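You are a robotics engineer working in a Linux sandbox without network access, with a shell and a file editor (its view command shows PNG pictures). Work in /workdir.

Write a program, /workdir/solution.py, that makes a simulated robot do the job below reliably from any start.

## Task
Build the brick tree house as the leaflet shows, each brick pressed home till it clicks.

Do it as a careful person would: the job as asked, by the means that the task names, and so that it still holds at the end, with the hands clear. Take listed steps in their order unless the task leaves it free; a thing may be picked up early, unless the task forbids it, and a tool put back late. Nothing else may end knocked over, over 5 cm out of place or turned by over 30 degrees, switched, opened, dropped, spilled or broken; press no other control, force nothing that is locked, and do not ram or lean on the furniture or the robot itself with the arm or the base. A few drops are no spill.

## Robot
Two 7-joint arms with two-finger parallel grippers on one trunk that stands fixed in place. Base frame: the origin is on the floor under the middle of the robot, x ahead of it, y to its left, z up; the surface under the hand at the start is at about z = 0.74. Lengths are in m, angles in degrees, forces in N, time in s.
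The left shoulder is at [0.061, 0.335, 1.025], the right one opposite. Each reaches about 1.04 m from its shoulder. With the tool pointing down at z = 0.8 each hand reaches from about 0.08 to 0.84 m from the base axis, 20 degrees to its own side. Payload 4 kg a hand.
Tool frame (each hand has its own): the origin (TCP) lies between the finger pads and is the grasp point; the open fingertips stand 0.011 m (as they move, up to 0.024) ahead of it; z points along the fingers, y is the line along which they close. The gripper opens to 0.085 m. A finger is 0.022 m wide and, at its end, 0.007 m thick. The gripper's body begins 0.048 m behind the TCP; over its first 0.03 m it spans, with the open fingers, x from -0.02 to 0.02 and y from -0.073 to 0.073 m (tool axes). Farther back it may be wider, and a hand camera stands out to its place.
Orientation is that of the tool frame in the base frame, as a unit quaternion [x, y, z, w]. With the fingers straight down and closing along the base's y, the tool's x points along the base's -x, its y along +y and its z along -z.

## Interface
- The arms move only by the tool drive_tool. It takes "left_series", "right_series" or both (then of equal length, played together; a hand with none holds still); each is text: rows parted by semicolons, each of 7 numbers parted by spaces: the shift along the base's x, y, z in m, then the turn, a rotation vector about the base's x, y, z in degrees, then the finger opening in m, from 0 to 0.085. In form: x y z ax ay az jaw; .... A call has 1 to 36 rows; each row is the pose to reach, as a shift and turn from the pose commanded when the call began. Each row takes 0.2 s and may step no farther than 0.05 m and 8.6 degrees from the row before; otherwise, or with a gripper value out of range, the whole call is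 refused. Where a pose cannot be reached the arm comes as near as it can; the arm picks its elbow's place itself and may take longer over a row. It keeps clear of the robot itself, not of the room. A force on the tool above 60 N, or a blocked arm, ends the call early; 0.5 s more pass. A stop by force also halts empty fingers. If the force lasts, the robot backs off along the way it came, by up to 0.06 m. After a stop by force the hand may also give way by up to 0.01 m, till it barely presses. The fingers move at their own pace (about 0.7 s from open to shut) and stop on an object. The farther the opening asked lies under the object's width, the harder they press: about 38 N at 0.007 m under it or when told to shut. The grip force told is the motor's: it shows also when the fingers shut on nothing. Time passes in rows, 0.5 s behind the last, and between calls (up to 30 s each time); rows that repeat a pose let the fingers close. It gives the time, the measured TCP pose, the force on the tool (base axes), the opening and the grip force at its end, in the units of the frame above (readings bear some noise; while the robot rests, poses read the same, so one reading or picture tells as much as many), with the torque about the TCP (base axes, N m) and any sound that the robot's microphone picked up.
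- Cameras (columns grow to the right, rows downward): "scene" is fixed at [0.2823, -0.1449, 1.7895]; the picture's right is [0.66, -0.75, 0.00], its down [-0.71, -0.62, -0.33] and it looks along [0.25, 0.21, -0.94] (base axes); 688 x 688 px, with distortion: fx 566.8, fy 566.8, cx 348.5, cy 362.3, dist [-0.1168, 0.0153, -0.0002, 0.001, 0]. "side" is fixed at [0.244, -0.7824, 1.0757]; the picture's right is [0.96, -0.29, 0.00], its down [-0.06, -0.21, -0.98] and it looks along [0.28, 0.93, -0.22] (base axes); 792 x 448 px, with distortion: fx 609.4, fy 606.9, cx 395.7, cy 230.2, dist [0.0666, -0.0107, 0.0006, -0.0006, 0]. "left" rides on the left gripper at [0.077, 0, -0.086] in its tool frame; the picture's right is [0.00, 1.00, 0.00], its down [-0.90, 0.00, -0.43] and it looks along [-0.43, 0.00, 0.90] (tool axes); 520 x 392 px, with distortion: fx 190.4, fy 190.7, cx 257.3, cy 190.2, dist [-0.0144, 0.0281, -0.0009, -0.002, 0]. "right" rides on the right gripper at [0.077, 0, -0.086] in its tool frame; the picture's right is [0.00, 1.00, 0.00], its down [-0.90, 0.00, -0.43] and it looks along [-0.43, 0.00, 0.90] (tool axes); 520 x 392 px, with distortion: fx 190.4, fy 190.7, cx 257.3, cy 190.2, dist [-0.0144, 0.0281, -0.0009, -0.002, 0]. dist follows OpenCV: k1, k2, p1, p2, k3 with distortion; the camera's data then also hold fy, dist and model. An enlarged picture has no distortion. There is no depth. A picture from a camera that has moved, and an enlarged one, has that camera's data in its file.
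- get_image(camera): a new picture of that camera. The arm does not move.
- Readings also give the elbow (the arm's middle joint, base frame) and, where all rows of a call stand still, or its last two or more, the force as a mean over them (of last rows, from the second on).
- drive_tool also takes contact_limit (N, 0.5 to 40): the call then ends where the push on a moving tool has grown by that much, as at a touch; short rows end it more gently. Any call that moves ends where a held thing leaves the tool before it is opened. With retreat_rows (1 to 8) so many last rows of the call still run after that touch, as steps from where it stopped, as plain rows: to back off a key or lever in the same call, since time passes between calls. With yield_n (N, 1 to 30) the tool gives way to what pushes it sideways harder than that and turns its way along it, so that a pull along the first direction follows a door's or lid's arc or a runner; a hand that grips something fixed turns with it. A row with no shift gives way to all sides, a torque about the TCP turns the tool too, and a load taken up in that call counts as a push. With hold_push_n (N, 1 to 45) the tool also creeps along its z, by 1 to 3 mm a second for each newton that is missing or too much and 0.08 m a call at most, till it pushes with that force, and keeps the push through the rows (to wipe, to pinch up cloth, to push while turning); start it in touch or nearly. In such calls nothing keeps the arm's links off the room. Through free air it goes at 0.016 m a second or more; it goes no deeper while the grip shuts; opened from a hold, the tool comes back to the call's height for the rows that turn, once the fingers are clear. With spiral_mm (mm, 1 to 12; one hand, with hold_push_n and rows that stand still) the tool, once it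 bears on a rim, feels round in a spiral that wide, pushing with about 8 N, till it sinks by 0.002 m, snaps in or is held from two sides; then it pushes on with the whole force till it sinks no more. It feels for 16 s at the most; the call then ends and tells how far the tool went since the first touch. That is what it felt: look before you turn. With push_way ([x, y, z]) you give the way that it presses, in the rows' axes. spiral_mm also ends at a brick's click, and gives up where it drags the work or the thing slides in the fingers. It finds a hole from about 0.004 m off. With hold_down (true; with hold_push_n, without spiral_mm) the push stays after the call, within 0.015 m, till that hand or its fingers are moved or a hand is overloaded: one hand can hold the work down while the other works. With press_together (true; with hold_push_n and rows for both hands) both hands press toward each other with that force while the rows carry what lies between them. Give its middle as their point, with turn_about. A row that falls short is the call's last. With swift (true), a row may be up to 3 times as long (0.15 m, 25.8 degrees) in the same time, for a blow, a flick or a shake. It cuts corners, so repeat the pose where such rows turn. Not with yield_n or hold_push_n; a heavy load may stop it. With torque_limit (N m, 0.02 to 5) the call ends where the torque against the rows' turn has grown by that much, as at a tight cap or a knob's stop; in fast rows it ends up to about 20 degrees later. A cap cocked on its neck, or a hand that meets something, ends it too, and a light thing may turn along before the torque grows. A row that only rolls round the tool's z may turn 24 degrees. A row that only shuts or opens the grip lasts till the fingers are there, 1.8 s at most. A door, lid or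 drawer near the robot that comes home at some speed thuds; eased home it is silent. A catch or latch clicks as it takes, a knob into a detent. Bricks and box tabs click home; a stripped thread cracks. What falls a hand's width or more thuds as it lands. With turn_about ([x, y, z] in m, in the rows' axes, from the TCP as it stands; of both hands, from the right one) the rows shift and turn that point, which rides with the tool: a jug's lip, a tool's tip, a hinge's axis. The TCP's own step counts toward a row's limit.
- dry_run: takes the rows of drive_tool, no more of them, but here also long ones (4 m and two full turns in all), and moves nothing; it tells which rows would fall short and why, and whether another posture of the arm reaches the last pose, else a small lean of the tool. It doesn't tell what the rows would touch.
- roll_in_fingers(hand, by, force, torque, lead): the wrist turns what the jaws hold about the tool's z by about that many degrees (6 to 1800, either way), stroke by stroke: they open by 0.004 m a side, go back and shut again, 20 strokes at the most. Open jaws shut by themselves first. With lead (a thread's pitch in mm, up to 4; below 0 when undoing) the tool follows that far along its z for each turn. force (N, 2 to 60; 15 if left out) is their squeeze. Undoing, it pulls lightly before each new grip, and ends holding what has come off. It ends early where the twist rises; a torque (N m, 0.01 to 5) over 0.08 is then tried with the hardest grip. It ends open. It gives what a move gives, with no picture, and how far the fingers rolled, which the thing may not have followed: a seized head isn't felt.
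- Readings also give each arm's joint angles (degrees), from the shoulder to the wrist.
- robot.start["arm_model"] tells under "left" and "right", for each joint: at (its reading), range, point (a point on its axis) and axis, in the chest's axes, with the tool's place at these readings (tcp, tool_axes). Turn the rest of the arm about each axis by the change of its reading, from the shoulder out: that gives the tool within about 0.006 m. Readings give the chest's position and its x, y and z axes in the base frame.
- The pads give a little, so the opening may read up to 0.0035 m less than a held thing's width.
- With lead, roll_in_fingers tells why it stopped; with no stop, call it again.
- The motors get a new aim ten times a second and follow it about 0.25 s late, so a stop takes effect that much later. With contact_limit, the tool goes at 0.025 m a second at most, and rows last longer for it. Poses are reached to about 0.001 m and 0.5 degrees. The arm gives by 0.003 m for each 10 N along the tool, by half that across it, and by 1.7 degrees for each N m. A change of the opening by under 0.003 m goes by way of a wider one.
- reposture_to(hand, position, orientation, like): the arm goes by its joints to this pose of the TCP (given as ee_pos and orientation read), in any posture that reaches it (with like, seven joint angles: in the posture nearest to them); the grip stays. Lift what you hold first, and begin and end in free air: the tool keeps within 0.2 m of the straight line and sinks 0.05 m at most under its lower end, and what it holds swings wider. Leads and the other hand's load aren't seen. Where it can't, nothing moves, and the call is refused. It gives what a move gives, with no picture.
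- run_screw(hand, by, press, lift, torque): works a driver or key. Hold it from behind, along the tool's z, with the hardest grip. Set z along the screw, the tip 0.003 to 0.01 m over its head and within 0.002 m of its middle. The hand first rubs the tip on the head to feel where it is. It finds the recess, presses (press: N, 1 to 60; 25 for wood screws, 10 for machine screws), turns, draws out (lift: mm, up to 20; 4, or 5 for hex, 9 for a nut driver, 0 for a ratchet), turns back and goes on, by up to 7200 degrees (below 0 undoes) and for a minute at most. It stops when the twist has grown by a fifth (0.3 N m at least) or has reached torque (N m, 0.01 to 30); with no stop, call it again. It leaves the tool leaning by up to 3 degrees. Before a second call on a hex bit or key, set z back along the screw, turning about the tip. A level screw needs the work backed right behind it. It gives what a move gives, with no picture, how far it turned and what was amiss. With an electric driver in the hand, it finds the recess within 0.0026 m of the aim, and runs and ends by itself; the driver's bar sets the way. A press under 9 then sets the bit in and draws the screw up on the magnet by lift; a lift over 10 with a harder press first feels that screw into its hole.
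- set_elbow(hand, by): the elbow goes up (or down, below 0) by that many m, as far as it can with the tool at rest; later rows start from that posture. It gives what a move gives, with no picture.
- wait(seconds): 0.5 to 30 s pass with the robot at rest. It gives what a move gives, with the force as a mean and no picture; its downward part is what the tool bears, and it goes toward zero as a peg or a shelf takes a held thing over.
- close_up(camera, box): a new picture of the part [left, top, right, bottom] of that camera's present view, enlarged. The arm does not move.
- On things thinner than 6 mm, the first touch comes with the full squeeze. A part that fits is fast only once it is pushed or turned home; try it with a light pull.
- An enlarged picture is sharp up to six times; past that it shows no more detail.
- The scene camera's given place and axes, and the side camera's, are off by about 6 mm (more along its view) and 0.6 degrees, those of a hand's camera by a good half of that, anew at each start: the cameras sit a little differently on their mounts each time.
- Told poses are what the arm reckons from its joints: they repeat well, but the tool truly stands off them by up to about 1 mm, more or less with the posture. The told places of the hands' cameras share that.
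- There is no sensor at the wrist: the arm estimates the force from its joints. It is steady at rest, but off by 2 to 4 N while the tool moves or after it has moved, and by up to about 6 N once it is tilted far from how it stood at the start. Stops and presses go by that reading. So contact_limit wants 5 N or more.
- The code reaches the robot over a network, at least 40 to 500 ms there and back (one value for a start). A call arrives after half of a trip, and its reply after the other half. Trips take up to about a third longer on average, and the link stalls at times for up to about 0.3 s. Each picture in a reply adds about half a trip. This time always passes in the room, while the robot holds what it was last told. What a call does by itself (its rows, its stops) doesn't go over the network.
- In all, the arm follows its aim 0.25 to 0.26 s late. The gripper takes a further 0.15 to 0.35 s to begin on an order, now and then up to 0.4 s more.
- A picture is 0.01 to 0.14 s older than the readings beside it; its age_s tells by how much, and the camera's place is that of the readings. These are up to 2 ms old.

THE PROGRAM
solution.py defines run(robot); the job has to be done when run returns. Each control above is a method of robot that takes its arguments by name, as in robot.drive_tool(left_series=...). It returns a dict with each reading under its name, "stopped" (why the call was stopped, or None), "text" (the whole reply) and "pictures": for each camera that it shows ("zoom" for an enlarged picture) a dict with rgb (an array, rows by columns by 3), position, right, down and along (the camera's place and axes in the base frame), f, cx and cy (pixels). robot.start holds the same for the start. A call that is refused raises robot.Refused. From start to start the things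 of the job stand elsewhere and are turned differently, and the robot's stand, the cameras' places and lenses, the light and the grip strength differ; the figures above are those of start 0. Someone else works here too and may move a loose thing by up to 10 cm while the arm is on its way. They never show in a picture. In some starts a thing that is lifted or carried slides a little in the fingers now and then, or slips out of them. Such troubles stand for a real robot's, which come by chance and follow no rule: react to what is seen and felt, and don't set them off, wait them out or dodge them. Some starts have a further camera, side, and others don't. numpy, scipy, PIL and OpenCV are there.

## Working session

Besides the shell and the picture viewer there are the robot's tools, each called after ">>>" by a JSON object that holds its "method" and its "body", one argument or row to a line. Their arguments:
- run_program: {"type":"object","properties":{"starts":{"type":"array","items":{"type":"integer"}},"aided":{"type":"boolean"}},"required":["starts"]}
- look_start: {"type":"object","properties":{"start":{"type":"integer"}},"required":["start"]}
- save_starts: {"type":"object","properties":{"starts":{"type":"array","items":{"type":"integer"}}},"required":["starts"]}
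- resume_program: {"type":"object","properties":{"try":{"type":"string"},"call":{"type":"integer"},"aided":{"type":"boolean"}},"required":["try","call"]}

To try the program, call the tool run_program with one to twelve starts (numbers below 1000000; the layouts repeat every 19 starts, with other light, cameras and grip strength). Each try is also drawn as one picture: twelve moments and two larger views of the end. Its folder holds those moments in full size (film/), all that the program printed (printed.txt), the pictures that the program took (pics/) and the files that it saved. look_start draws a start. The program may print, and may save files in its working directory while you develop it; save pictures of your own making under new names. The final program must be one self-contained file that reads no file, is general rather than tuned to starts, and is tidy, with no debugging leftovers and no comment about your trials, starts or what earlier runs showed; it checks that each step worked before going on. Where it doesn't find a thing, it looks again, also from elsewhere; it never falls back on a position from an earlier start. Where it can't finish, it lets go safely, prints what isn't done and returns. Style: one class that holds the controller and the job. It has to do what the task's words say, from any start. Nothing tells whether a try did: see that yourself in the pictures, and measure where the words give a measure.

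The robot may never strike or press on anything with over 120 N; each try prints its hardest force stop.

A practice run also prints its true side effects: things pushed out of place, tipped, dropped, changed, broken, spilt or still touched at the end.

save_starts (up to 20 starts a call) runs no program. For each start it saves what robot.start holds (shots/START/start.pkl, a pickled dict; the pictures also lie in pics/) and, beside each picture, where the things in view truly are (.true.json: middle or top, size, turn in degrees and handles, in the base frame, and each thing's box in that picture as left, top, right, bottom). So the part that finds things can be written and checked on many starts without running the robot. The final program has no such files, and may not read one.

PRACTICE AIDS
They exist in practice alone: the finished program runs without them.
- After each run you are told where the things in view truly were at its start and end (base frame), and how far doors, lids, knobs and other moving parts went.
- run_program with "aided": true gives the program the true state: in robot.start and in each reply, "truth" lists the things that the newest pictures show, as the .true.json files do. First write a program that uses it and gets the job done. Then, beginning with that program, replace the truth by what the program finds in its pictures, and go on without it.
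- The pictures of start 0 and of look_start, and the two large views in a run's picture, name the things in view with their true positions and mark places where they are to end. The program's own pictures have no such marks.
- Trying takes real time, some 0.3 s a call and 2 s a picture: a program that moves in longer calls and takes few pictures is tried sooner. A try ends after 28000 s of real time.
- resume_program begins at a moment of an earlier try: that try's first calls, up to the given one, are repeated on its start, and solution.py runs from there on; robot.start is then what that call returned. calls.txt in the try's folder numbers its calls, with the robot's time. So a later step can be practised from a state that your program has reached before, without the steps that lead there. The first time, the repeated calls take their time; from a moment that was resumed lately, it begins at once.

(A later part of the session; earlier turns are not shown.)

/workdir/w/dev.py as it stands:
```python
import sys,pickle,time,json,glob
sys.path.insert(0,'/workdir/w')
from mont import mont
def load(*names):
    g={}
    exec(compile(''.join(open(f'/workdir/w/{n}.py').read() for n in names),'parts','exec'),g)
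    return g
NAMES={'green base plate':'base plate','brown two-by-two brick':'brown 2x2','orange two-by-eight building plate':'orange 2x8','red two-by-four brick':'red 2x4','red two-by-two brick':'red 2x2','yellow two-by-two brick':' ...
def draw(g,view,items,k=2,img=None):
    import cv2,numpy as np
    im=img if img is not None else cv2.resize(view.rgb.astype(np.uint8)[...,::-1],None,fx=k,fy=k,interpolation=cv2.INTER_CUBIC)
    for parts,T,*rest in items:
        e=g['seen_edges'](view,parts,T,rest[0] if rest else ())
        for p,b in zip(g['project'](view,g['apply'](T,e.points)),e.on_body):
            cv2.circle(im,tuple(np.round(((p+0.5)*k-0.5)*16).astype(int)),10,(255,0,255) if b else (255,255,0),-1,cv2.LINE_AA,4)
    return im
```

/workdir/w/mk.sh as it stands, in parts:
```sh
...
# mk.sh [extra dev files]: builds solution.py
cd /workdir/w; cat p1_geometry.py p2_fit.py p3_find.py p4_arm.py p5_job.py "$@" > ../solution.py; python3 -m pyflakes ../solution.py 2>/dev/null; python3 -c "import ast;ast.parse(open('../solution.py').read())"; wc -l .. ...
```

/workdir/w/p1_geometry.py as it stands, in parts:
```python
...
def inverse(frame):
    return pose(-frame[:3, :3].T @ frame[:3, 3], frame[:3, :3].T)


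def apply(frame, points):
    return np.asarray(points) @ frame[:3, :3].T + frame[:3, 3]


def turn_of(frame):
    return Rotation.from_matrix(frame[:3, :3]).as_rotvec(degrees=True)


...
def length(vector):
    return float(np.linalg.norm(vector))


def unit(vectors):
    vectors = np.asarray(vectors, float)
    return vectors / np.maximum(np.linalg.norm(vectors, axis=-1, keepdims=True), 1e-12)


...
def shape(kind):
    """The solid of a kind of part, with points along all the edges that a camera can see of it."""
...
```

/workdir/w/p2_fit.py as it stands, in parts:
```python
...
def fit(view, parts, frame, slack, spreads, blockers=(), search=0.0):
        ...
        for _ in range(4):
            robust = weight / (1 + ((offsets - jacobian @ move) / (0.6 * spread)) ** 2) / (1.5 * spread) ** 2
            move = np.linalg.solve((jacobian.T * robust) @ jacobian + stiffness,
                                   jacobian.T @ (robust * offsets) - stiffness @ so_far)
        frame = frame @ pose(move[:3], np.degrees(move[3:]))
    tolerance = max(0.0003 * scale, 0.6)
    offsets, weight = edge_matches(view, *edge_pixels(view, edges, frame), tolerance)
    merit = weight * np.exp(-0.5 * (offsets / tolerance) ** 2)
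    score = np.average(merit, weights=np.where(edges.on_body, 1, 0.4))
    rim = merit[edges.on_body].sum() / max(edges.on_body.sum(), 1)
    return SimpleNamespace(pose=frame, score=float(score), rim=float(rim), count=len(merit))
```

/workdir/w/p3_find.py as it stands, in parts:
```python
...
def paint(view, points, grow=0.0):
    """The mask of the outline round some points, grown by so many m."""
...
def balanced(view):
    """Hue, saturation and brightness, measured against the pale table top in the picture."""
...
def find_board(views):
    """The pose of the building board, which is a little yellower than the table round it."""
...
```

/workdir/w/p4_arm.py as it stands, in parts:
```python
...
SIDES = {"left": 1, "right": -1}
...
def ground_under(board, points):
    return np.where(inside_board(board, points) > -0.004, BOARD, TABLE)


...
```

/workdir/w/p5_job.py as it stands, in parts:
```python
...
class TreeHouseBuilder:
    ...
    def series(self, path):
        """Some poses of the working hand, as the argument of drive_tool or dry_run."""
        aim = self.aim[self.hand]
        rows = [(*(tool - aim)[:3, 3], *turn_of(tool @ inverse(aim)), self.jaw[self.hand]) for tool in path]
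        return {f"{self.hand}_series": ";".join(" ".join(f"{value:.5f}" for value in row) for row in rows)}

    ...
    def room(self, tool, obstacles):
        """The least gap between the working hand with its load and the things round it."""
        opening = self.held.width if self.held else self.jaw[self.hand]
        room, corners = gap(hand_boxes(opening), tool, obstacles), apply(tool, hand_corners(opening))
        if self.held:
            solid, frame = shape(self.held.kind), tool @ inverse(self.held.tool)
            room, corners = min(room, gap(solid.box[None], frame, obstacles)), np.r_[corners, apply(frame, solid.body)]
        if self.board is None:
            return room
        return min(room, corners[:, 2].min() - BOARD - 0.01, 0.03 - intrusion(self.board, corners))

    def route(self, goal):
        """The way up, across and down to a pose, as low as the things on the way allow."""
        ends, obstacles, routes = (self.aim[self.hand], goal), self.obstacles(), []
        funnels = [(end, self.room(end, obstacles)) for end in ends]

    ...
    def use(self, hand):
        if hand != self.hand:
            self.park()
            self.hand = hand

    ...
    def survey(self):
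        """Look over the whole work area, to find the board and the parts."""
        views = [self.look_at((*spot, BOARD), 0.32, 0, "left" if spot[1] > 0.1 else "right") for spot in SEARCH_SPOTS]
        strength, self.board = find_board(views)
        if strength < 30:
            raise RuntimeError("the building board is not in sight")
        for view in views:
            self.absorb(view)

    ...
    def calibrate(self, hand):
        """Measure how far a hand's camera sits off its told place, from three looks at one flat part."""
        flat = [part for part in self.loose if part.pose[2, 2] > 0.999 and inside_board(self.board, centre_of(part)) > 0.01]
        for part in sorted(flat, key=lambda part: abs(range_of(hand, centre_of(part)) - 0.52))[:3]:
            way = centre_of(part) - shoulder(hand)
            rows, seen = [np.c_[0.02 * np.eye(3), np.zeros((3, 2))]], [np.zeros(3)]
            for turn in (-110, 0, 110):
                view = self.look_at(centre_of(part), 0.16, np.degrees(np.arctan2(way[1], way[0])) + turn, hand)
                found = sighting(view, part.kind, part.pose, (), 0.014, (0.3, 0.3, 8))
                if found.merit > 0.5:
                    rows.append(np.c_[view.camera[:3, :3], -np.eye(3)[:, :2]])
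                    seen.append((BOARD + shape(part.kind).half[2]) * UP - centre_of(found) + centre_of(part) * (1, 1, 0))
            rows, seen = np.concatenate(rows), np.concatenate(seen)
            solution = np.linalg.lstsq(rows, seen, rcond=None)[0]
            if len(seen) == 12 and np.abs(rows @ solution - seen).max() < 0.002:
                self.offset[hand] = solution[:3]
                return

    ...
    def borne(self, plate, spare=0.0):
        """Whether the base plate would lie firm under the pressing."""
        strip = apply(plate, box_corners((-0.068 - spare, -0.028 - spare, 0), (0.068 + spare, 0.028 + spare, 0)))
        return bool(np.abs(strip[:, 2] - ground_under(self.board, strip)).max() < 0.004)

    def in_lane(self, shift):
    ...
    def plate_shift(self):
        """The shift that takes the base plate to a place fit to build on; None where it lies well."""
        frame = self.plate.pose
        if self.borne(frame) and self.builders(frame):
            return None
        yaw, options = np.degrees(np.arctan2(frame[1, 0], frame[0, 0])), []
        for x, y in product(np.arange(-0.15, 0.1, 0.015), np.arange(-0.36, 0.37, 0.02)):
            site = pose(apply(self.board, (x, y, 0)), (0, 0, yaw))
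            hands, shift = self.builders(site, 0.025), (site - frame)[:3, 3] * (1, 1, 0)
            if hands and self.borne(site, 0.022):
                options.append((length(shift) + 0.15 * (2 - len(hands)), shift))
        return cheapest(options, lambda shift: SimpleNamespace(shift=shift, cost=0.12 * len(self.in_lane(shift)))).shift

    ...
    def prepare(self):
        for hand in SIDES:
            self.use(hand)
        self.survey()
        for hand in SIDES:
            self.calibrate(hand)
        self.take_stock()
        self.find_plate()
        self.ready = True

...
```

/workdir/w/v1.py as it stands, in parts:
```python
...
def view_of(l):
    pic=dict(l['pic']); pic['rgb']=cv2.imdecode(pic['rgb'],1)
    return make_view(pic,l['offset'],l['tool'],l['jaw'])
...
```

View /workdir/w/m1.png

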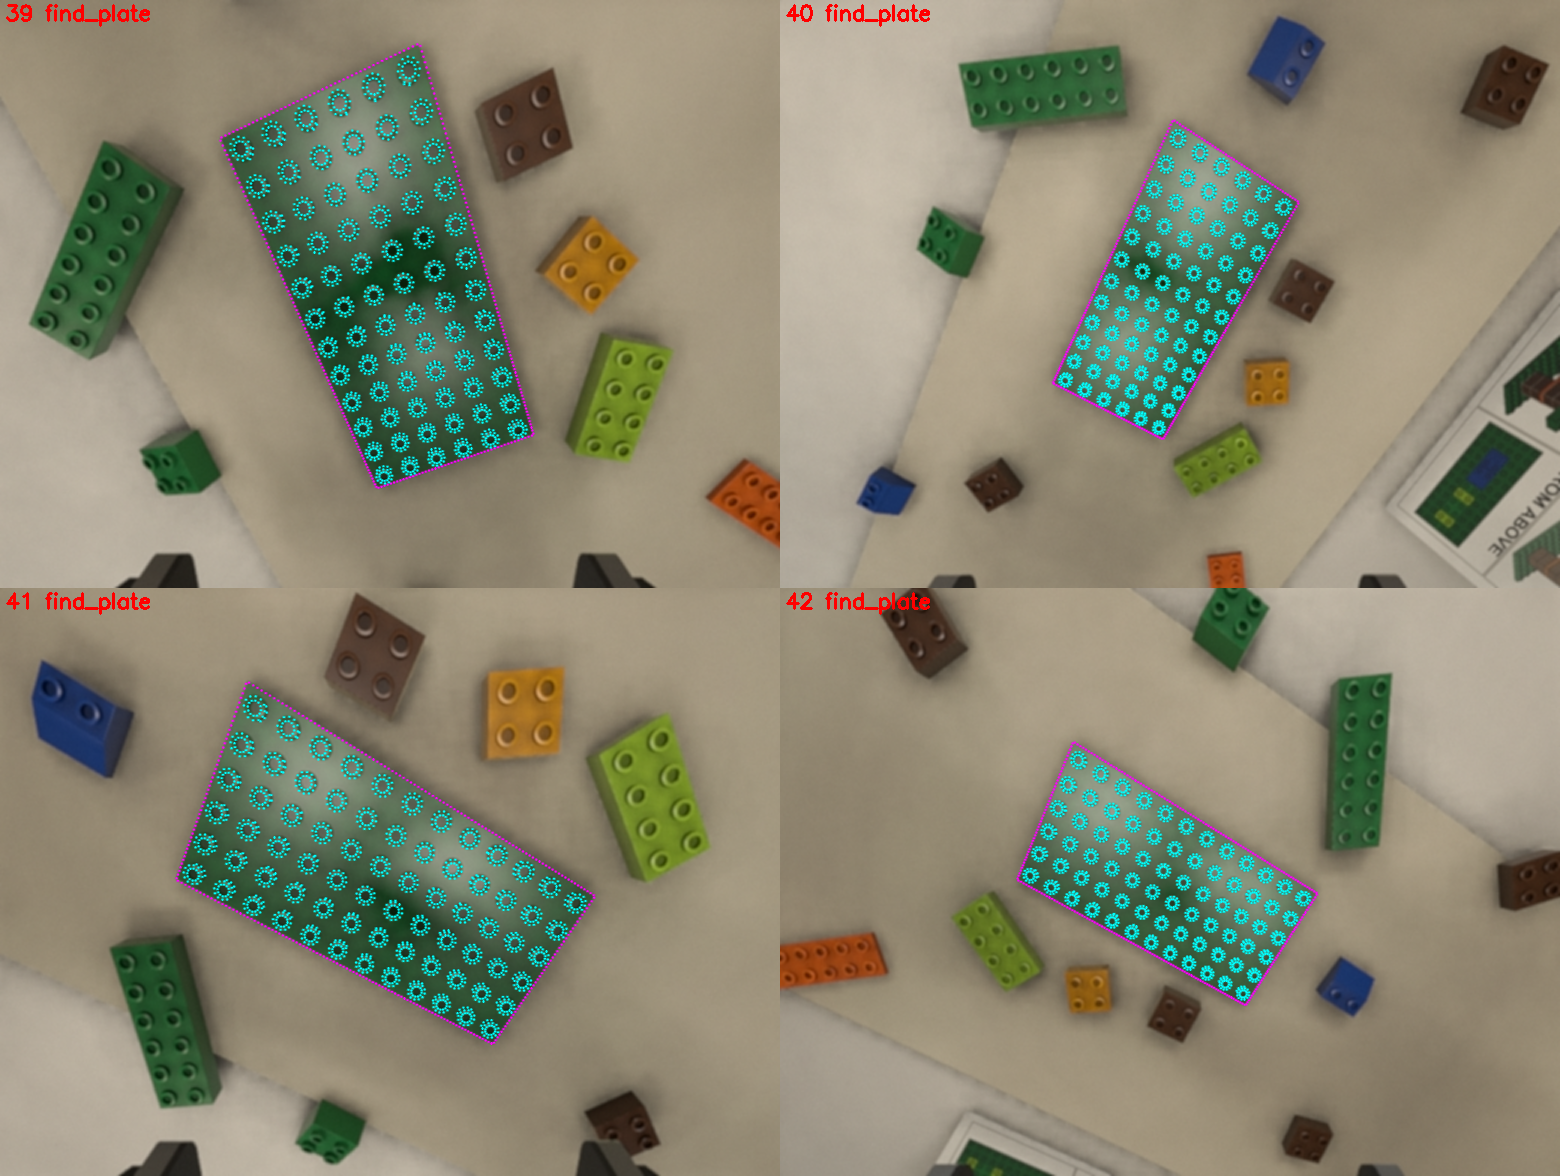

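```bash
cd /workdir/w; cp p*.py bak/; python3 - <<'E'
import re
def sub(f,a,b):
    s=open(f).read(); assert s.count(a)==1,(f,a,s.count(a)); open(f,'w').write(s.replace(a,b))
sub('p2_fit.py','''    score = np.average(merit, weights=np.where(edges.on_body, 1, 0.4))
    rim = merit[edges.on_body].sum() / max(edges.on_body.sum(), 1)
''','''    on_body = max(edges.on_body.sum(), 1)
    score = np.average(merit, weights=np.where(edges.on_body, 1, min(0.4, 0.5 * on_body / max(len(merit) - on_body, 1))))
    rim = merit[edges.on_body].sum() / on_body
''')
sub('p5_job.py','''        aim = self.aim[self.hand]
        rows = [(*(tool - aim)[:3, 3], *turn_of(tool @ inverse(aim)), self.jaw[self.hand]) for tool in path]
''','''        aim, turn, rows = self.aim[self.hand], np.zeros(3), []
        for tool in path:
            short = turn_of(tool @ inverse(aim))
            ways = np.array([short, short - 360 * unit(short)])
            turn = ways[np.linalg.norm(ways - turn, axis=1).argmin()]
            rows.append((*(tool - aim)[:3, 3], *turn, self.jaw[self.hand]))
''')
sub('p5_job.py','''        strength, self.board = find_board(views)
        if strength < 30:
            raise RuntimeError("the building board is not in sight")
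''','''        strength, board = find_board(views)
        if strength < 30:
            raise RuntimeError("the building board is not in sight")
        self.board = board
''')
sub('p5_job.py','self.offset[hand] = solution[:3]','self.offset[hand] = self.offset[hand] + solution[:3]')
sub('p5_job.py','- 0.52))[:3]:','- 0.52))[:5]:')
sub('p5_job.py','''        return bool(np.abs(strip[:, 2] - ground_under(self.board, strip)).max() < 0.004)
''','''        ground = ground_under(self.board, strip)
        return bool(np.ptp(ground) == 0 and np.ptp(strip[:, 2]) < 0.004 and (strip[:, 2] - ground).max() < 0.008)
''')
sub('p5_job.py','if hands and self.borne(site, 0.022):','if hands and self.borne(site, 0.022) and length(shift) > 0.02:')
sub('p5_job.py','''        for hand in SIDES:
            self.use(hand)
        self.survey()
        for hand in SIDES:
            self.calibrate(hand)
''','''        if self.board is None:
            for hand in SIDES:
                self.use(hand)
            self.survey()
        for hand in SIDES:
            if not self.offset[hand].any():
                self.calibrate(hand)
''')
E
sed -n '/c286 /,/c316 /p' ../runs/019_start26/trace.txt | cut -c1-220 | head -40; echo; sed -n '/c300 /,/c335 /p' ../runs/019_start34/trace.txt | cut -c1-220 | head -50
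```

```text
(no output)
```

```bash
cd /workdir/w; awk '$1>=395 && $1<=490' ../runs/019_start26/trace.txt | grep -v 'fresh' | cut -c1-200 | head -40; echo; awk '$1>=420 && $1<=500' ../runs/019_start34/trace.txt | grep -v fresh| cut -c1-200 | head -40
```

```text
  403 c271    pic 55 inspect left [547.  53. 761.] 0.16
  403 c271  TAKE red 2x4@[541  58 761] tilt0 yaw80 m0.86 left lean 0 gripcost 0.0 cost 0.3 open 0.048 SEAT 5
  415 c279    pic 56 align left [685. 151. 830.] 0.13
  415 c279     held scores 0.38 0.72 0.71 0.72 0.51 0.31 moved(tool axes) [ 0.8  4.7 -2.6] [-0.2  0.6  0. ]
  415 c279     plate fit 0.66 rim 0.72 n 1111 moved [ 0.1  0.5 -0.2] [ 0.   0.2 -0.1]
  415 c279     GAUGE align 5 off(tool xy) 1.58 5.65 beside 6.36 above 32.55 32.97 turn [0.3 0.4 0.4]
  415 c279    FREE red 2x4 0.0316 [684.3 160.6 864.9] None None
  422 c283     drive set_down left to [570.5 114.4 778.6] err [-0.3 -0.4  2.5] 0.2deg F [-0.7, -0.8, 3.0] T [0.13, -0.24, 0.07] w 0.0316 J  stopped in row 8 (left hand): the force on the tool changed 
  426 c288    pic 57 inspect left [566. 113. 761.] 0.16
  426 c288  TAKE red 2x4@[565 113 761] tilt0 yaw100 m0.82 left lean 0 gripcost 0.0 cost 0.6 open 0.048 SEAT 5
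  441 c297    pic 58 align left [684. 172. 829.] 0.13
  441 c297     held scores 0.70 0.70 0.69 0.71 0.47 0.70 moved(tool axes) [ 2.2  4.2 -2. ] [-0.7  0.7 -0.2]
  441 c297     plate fit 0.17 rim 0.21 n 865 moved [-2.9  2.5  4.1] [ 0.1 -0.   0.8]
  441 c297     !! GAUGE none
  443 c300    pic 59 find_plate left [681. 193. 756.] 0.3
  443 c301    !! UNWIND left hand would fall short: row 24, 25, 26, 27, 28, 29, 30, 31, 32, 33 (row 24: joint 6, 7 at its end (1 is at the shoulder); short by 0.002 m and 78.0 degrees; another posture
  468 c306    pic 60 find_plate left [690. 230. 751.] 0.42
  468 c306     plate fit 0.57 rim 0.69 n 2593 moved [ 0.2 -0.1  0.3] [0.2 0.8 0.1]
  468 c306     plate fit 0.57 rim 0.69 n 2593 moved [ 0.2 -0.1  0.3] [0.2 0.8 0.1]
  468 c306  plate base plate@[682 198 755] tilt1 yaw97 m0.60
  468 c307    !! UNWIND left hand would fall short: row 24, 25, 26, 27, 28, 29, 30, 31, 32, 33 (row 24: joint 7 at its end (1 is at the shoulder); short by 0.002 m and 107.0 degrees; another posture o
  475 c310    FREE red 2x4 0.0316 [ 360.1  500.1 1019.9] None None
  483 c314     drive set_down left to [582.1 517.6 779.3] err [-0.3  0.   8. ] 0.4deg F [-0.5, 0.1, 2.1] T [-0.14, -0.14, 0.11] w 0.0316 J  stopped in row 8 (left hand): the force on the tool changed 
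  488 c319    pic 61 inspect left [583. 513. 761.] 0.16
  488 c319  TAKE red 2x4@[580 514 761] tilt0 yaw160 m0.81 left lean 0 gripcost 0.0 cost 2.2 open 0.048 SEAT 5

  424 c306    pic 62 inspect right [ 701. -250.  761.] 0.16
  424 c306  TAKE red 2x4@[ 705 -249  761] tilt0 yaw160 m0.78 right lean 0 gripcost 0.0 cost 0.4 open 0.048 SEAT 5
  436 c314    pic 63 align right [608.  58. 826.] 0.13
  436 c314     held scores 0.33 0.71 0.70 0.71 0.49 0.42 moved(tool axes) [-0.3 -4.   1. ] [0.1 0.4 0.2]
  436 c314     plate fit 0.20 rim 0.26 n 1072 moved [4.9 3.2 0.5] [-0.1  0.  -0.5]
  436 c314     !! GAUGE none
  438 c317    pic 64 find_plate right [580.  89. 753.] 0.3
  447 c320    pic 65 find_plate right [613.  66. 751.] 0.42
  447 c320     plate fit 0.56 rim 0.75 n 2447 moved [ 0.  -0.  -0.2] [ 0.5 -0.2  0.1]
  447 c320     plate fit 0.56 rim 0.75 n 2447 moved [ 0.  -0.  -0.2] [ 0.5 -0.2  0.1]
  447 c320  plate base plate@[586  97 755] tilt1 yaw133 m0.60
  453 c323    pic 66 align right [611.  63. 830.] 0.13
  453 c323     held scores 0.72 0.72 0.72 0.73 0.41 0.72 moved(tool axes) [-0.3 -0.   0.4] [0.1 0.1 0.2]
  453 c323     plate fit 0.35 rim 0.36 n 1060 moved [-4.   4.1 -1.9] [-0.1 -0.3 -0.2]
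  453 c323     !! GAUGE none
  455 c326    pic 67 find_plate right [586.  97. 755.] 0.3
  466 c329    pic 68 find_plate right [613.  67. 751.] 0.42
  476 c332    pic 69 find_plate right [586.  99. 751.] 0.3
  476 c333    !! UNWIND right hand would fall short: row 24 (row 24: joint 6, 7 at its end (1 is at the shoulder); short by 0.002 m and 55.0 degrees; another posture of the arm reaches the last pose) 
  499 c338    pic 70 find_plate right [613.  66. 751.] 0.42
  499 c338     plate fit 0.51 rim 0.64 n 2588 moved [ 0.2 -0.1  0.2] [0.2 0.5 0. ]
  499 c338     plate fit 0.51 rim 0.64 n 2588 moved [ 0.2 -0.1  0.2] [0.2 0.5 0. ]
  499 c338  plate base plate@[579  90 755] tilt1 yaw133 m0.60
  499 c339    !! UNWIND right hand would fall short: row 24 (row 24: joint 7 at its end (1 is at the shoulder); short by 0.002 m and 74.0 degrees; another posture of the arm reaches the last pose) [12
```

```bash
cd /workdir/w; cat v1.py | head -40; cat v4.py; python3 v4.py 019_start34 64 67 69
```

```text
from dev import *
import numpy as np, cv2
g=load('p1_geometry','p2_fit','p3_find','p4_arm'); globals().update(g)
def view_of(l):
    pic=dict(l['pic']); pic['rgb']=cv2.imdecode(pic['rgb'],1)
    return make_view(pic,l['offset'],l['tool'],l['jaw'])
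if __name__=='__main__':
    L=pickle.load(open('../runs/010_start0/log.pkl','rb'))
    ims=[]
    for i in (0,1):
        v=view_of(L[i]); h=L[i+1]['held']
        print(v.rgb.shape, v.f)
        im=draw(g,v,[([(h['kind'],np.eye(4))],L[i]['tool']@inverse(h['tool']))],k=3)
        raw=cv2.resize(v.rgb.astype(np.uint8)[...,::-1],None,fx=3,fy=3,interpolation=cv2.INTER_CUBIC)
        c=project(v,apply(L[i]['tool']@inverse(h['tool']),(0,0,0.01)))*3
        x,y=c.astype(int); ims.append(np.hstack([raw[y-350:y+300,x-350:x+350],im[y-350:y+300,x-350:x+350]]))
    cv2.imwrite('m1.png',np.vstack(ims))
# v4.py run idx...: raw pictures next to colour masks
from v1 import *
L=pickle.load(open('../runs/%s/log.pkl'%sys.argv[1],'rb')); ims=[]
COL={'red':(0,0,255),'brown':(30,70,120),'orange':(0,140,255),'yellow':(0,255,255),'light green':(100,255,150),'green':(0,150,0),'blue':(255,0,0)}
for i in map(int,sys.argv[2:]):
    v=view_of(L[i]); im=v.rgb.astype(np.uint8)[...,::-1].copy(); m=np.full_like(im,200)
    for c,k in v.masks.items(): m[k]=COL[c]
    m[v.hidden]=0
    cv2.putText(im,'%d %s'%(i,L[i]['tag']),(5,20),0,0.7,(0,0,255),2); ims.append(np.hstack([im,m]))
while len(ims)%2: ims.append(ims[0]*0)
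cv2.imwrite('m1.png',np.vstack([np.hstack(ims[i:i+2]) for i in range(0,len(ims),2)]))
```

View /workdir/w/m1.png

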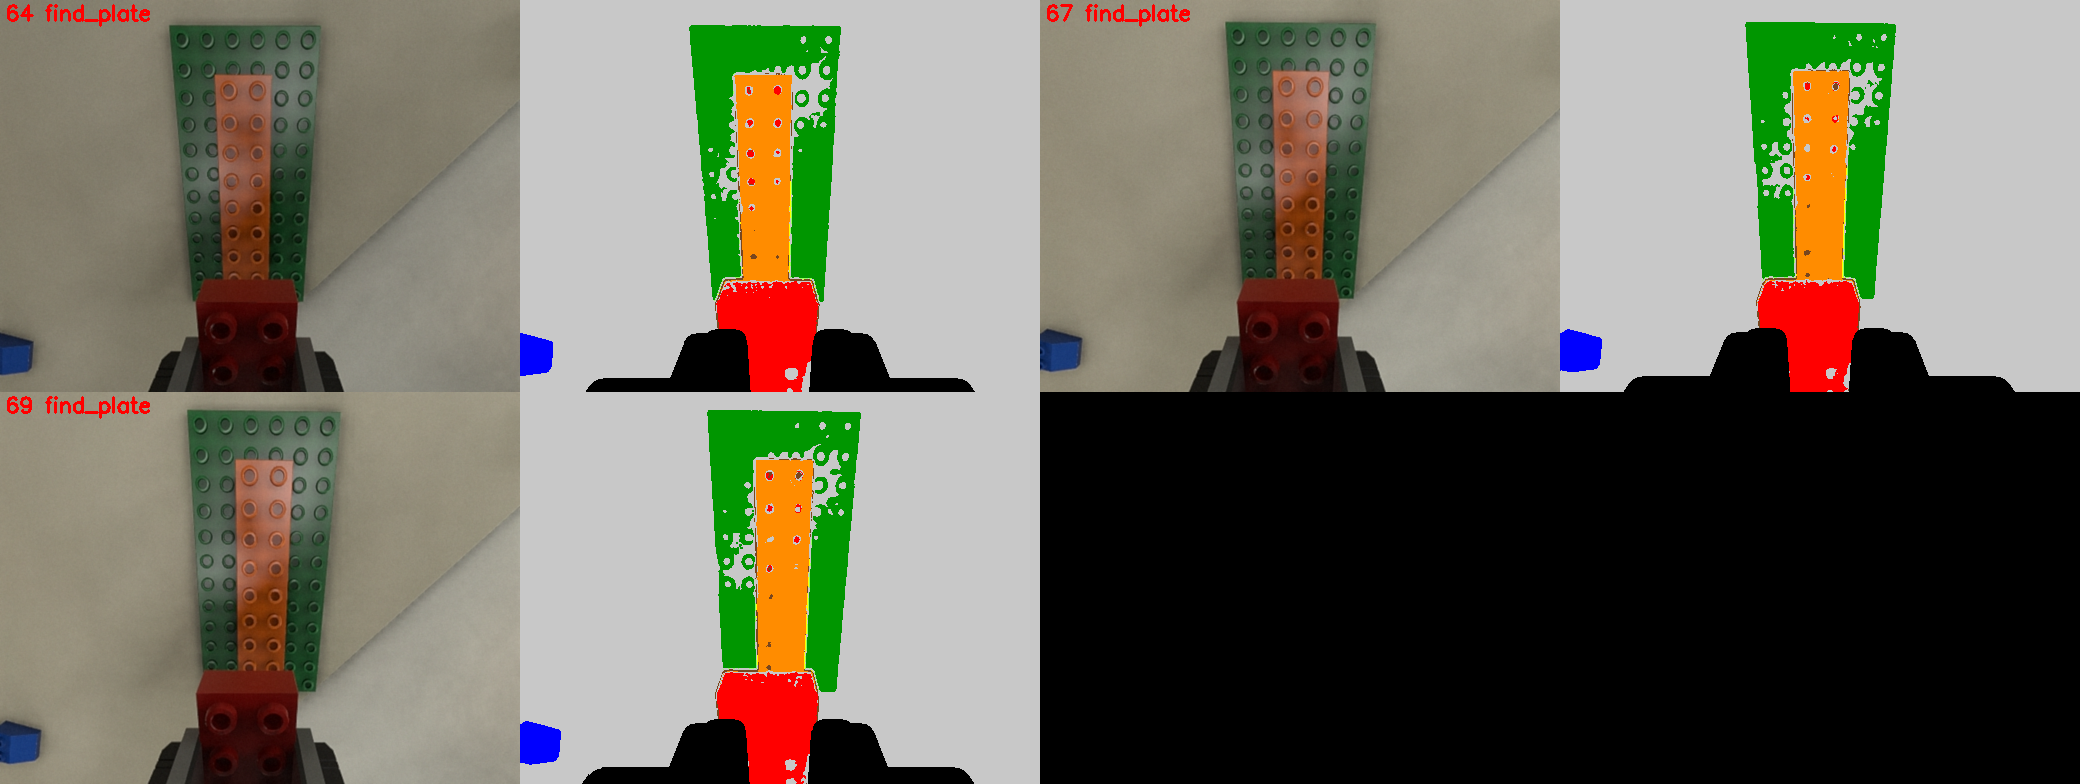

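```bash
cd /workdir/w; cat > v7.py <<'E'
from v1 import *
import glob
for d in sorted(glob.glob('../runs/019_start*')):
    L=pickle.load(open(d+'/log.pkl','rb')); out=[]
    for i,l in enumerate(L):
        if l['tag']=='find_plate' and l['built']==0 and len(out)<2:
            v=view_of(l); rgb=cv2.GaussianBlur(v.rgb,(0,0),1.5)
            s=rgb[::4,::4][~v.hidden[::4,::4]]; gr=np.median(s[s.sum(1)>=np.percentile(s.sum(1),60)],0); n=rgb/gr*(1,.97,.88)
            lin=n.clip(0)**2.2
            def st(kind,fr):
                m=paint(v,apply(fr,shape(kind).body),-0.003)&~v.hidden
                if m.sum()<200: return None
                c=(n[...,1]-n[...,0])[m]; cl=(lin[...,1]-lin[...,0])[m]; h=balanced(v)[m][:,0]
                return '%s gr %s lin %s hue %s'%(kind[:9],np.percentile(c,[10,50,90]).round(2),np.percentile(cl,[10,50,90]).round(2),np.percentile(h,[10,50,90]).round())
            r=[st('base plate',l['plate'])]+[st(k,f) for k,f in l['loose'] if k.startswith('green')]
            r=[x for x in r if x]
            if len(r)>1: out.append(' | '.join(r[:2]))
    for o in out: print(d[-2:],o)
E
python3 v7.py
```

```text
22 base plat gr [0.11 0.17 0.23] lin [0.09 0.15 0.19] hue [137. 141. 155.] | green 2x6 gr [0.08 0.24 0.3 ] lin [0.05 0.16 0.23] hue [109. 136. 138.]
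24 base plat gr [0.12 0.17 0.26] lin [0.07 0.17 0.21] hue [134. 137. 142.] | green 2x6 gr [0.1  0.26 0.34] lin [0.06 0.13 0.2 ] hue [111. 133. 138.]
27 base plat gr [0.13 0.21 0.26] lin [0.09 0.12 0.17] hue [132. 135. 137.] | green 2x2 gr [0.18 0.24 0.26] lin [0.09 0.12 0.15] hue [129. 135. 137.]
33 base plat gr [0.1  0.16 0.21] lin [0.07 0.14 0.23] hue [101. 119. 131.] | green 2x6 gr [0.26 0.33 0.38] lin [0.14 0.21 0.26] hue [128. 133. 133.]
33 base plat gr [0.09 0.15 0.23] lin [0.06 0.17 0.23] hue [117. 126. 134.] | green 2x2 gr [0.04 0.28 0.35] lin [0.04 0.21 0.27] hue [ 84. 132. 134.]
34 base plat gr [0.11 0.17 0.24] lin [0.09 0.16 0.2 ] hue [134. 136. 140.] | green 2x2 gr [0.13 0.21 0.28] lin [0.05 0.11 0.2 ] hue [119. 131. 138.]
35 base plat gr [0.1  0.15 0.21] lin [0.09 0.13 0.18] hue [131. 134. 137.] | green 2x2 gr [0.17 0.29 0.35] lin [0.13 0.17 0.23] hue [125. 134. 137.]
35 base plat gr [0.08 0.12 0.17] lin [0.11 0.14 0.16] hue [128. 130. 132.] | green 2x2 gr [0.13 0.26 0.32] lin [0.12 0.17 0.21] hue [121. 133. 136.]
36 base plat gr [0.13 0.18 0.25] lin [0.08 0.18 0.24] hue [132. 136. 144.] | green 2x2 gr [0.17 0.23 0.27] lin [0.07 0.11 0.13] hue [129. 135. 137.]
37 base plat gr [0.13 0.19 0.26] lin [0.09 0.14 0.2 ] hue [134. 136. 143.] | green 2x6 gr [0.14 0.25 0.32] lin [0.08 0.18 0.26] hue [120. 134. 137.]
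37 base plat gr [0.14 0.2  0.27] lin [0.1  0.19 0.23] hue [135. 137. 143.] | green 2x6 gr [0.14 0.3  0.36] lin [0.07 0.19 0.29] hue [120. 136. 138.]
```

```bash
cd /workdir/runs; for f in */trace.txt; do grep -B6 -A1 'not between the fingers' $f | grep 'TAKE\|not between\|FREE\|GAUGE' | cut -c1-190 | sed "s|^|${f%/trace.txt} |"; done; ls -d */ | wc -l; ls */trace.txt | wc -l; for f in */trace.txt; do grep 'held scores' $f | sed 's/.*moved(tool axes)//' | tr -d '[]' | awk -v f=$f '{ if (($1*$1+$3*$3>9) || $5*$5>9) print f, $0}'; done | grep -v '019_start\(26\|34\|33\|22\|23\|24\|25\|27\|30\|36\|37\)' | tail -30
```

```text
016_start2   294 c177  TAKE brown 2x2@[753 -92 761] tilt0 yaw81 m0.73 right lean 8 gripcost 0.0 cost 1.3 open 0.048 SEAT 6
016_start2   303 c182  !! drive RuntimeError('the brown 2x2 is not between the fingers')
016_start3   418 c164  TAKE brown 2x2@[466 472 755] tilt17 yaw63 m0.68 left lean 8 gripcost 0.2 cost 1.5 open 0.048 SEAT 2
016_start3   425 c168  !! drive RuntimeError('the brown 2x2 is not between the fingers')
019_start22   765 c458  TAKE brown 2x2@[ 660 -156  761] tilt0 yaw44 m0.77 left lean 15 gripcost 0.2 cost 1.9 open 0.048 SEAT 6
019_start22   777 c465  !! drive RuntimeError('the brown 2x2 is not between the fingers')
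019_start22   777 c465    FREE brown 2x2 0.026 [655.6  -1.7 891. ] stopped in row 7 (left hand): the held thing left the tool; the commanded pose is now the measured one None
019_start27   438 c310  TAKE red 2x4@[ 673 -189  761] tilt0 yaw14 m0.84 right lean 7 gripcost 0.0 cost 1.0 open 0.048 SEAT 5
019_start27   444 c314  !! drive RuntimeError('the red 2x4 is not between the fingers')
019_start27   444 c314    FREE red 2x4 0.0221 [ 671.5 -189.5  781.1] None None
019_start36   367 c266  TAKE brown 2x2@[ 662 -311  761] tilt0 yaw51 m0.84 right lean 0 gripcost 0.0 cost 0.2 open 0.048 SEAT 6
019_start36   377 c273  !! drive RuntimeError('the brown 2x2 is not between the fingers')
019_start36   377 c273    FREE brown 2x2 0.0225 [630.6 -43.2 863.1] stopped in row 9 (right hand): the held thing left the tool; the commanded pose is now the measured one None
40
30
016_start12/trace.txt   1.2 -0.3  2.8  0.1 -0.  -0.2
016_start2/trace.txt  -0.5 -1.2  4.1 -0.5 -1.7 -0. 
016_start3/trace.txt  -3.2 -0.2  3.7  0.2 -0.7 -0.1
016_start9/trace.txt   3.5  1.2 -4.2 -0.4 -2.8 -0.1
016_start9/trace.txt  -5.8 -0.8 -1.6  -0.3 -17.4  -0.1
```

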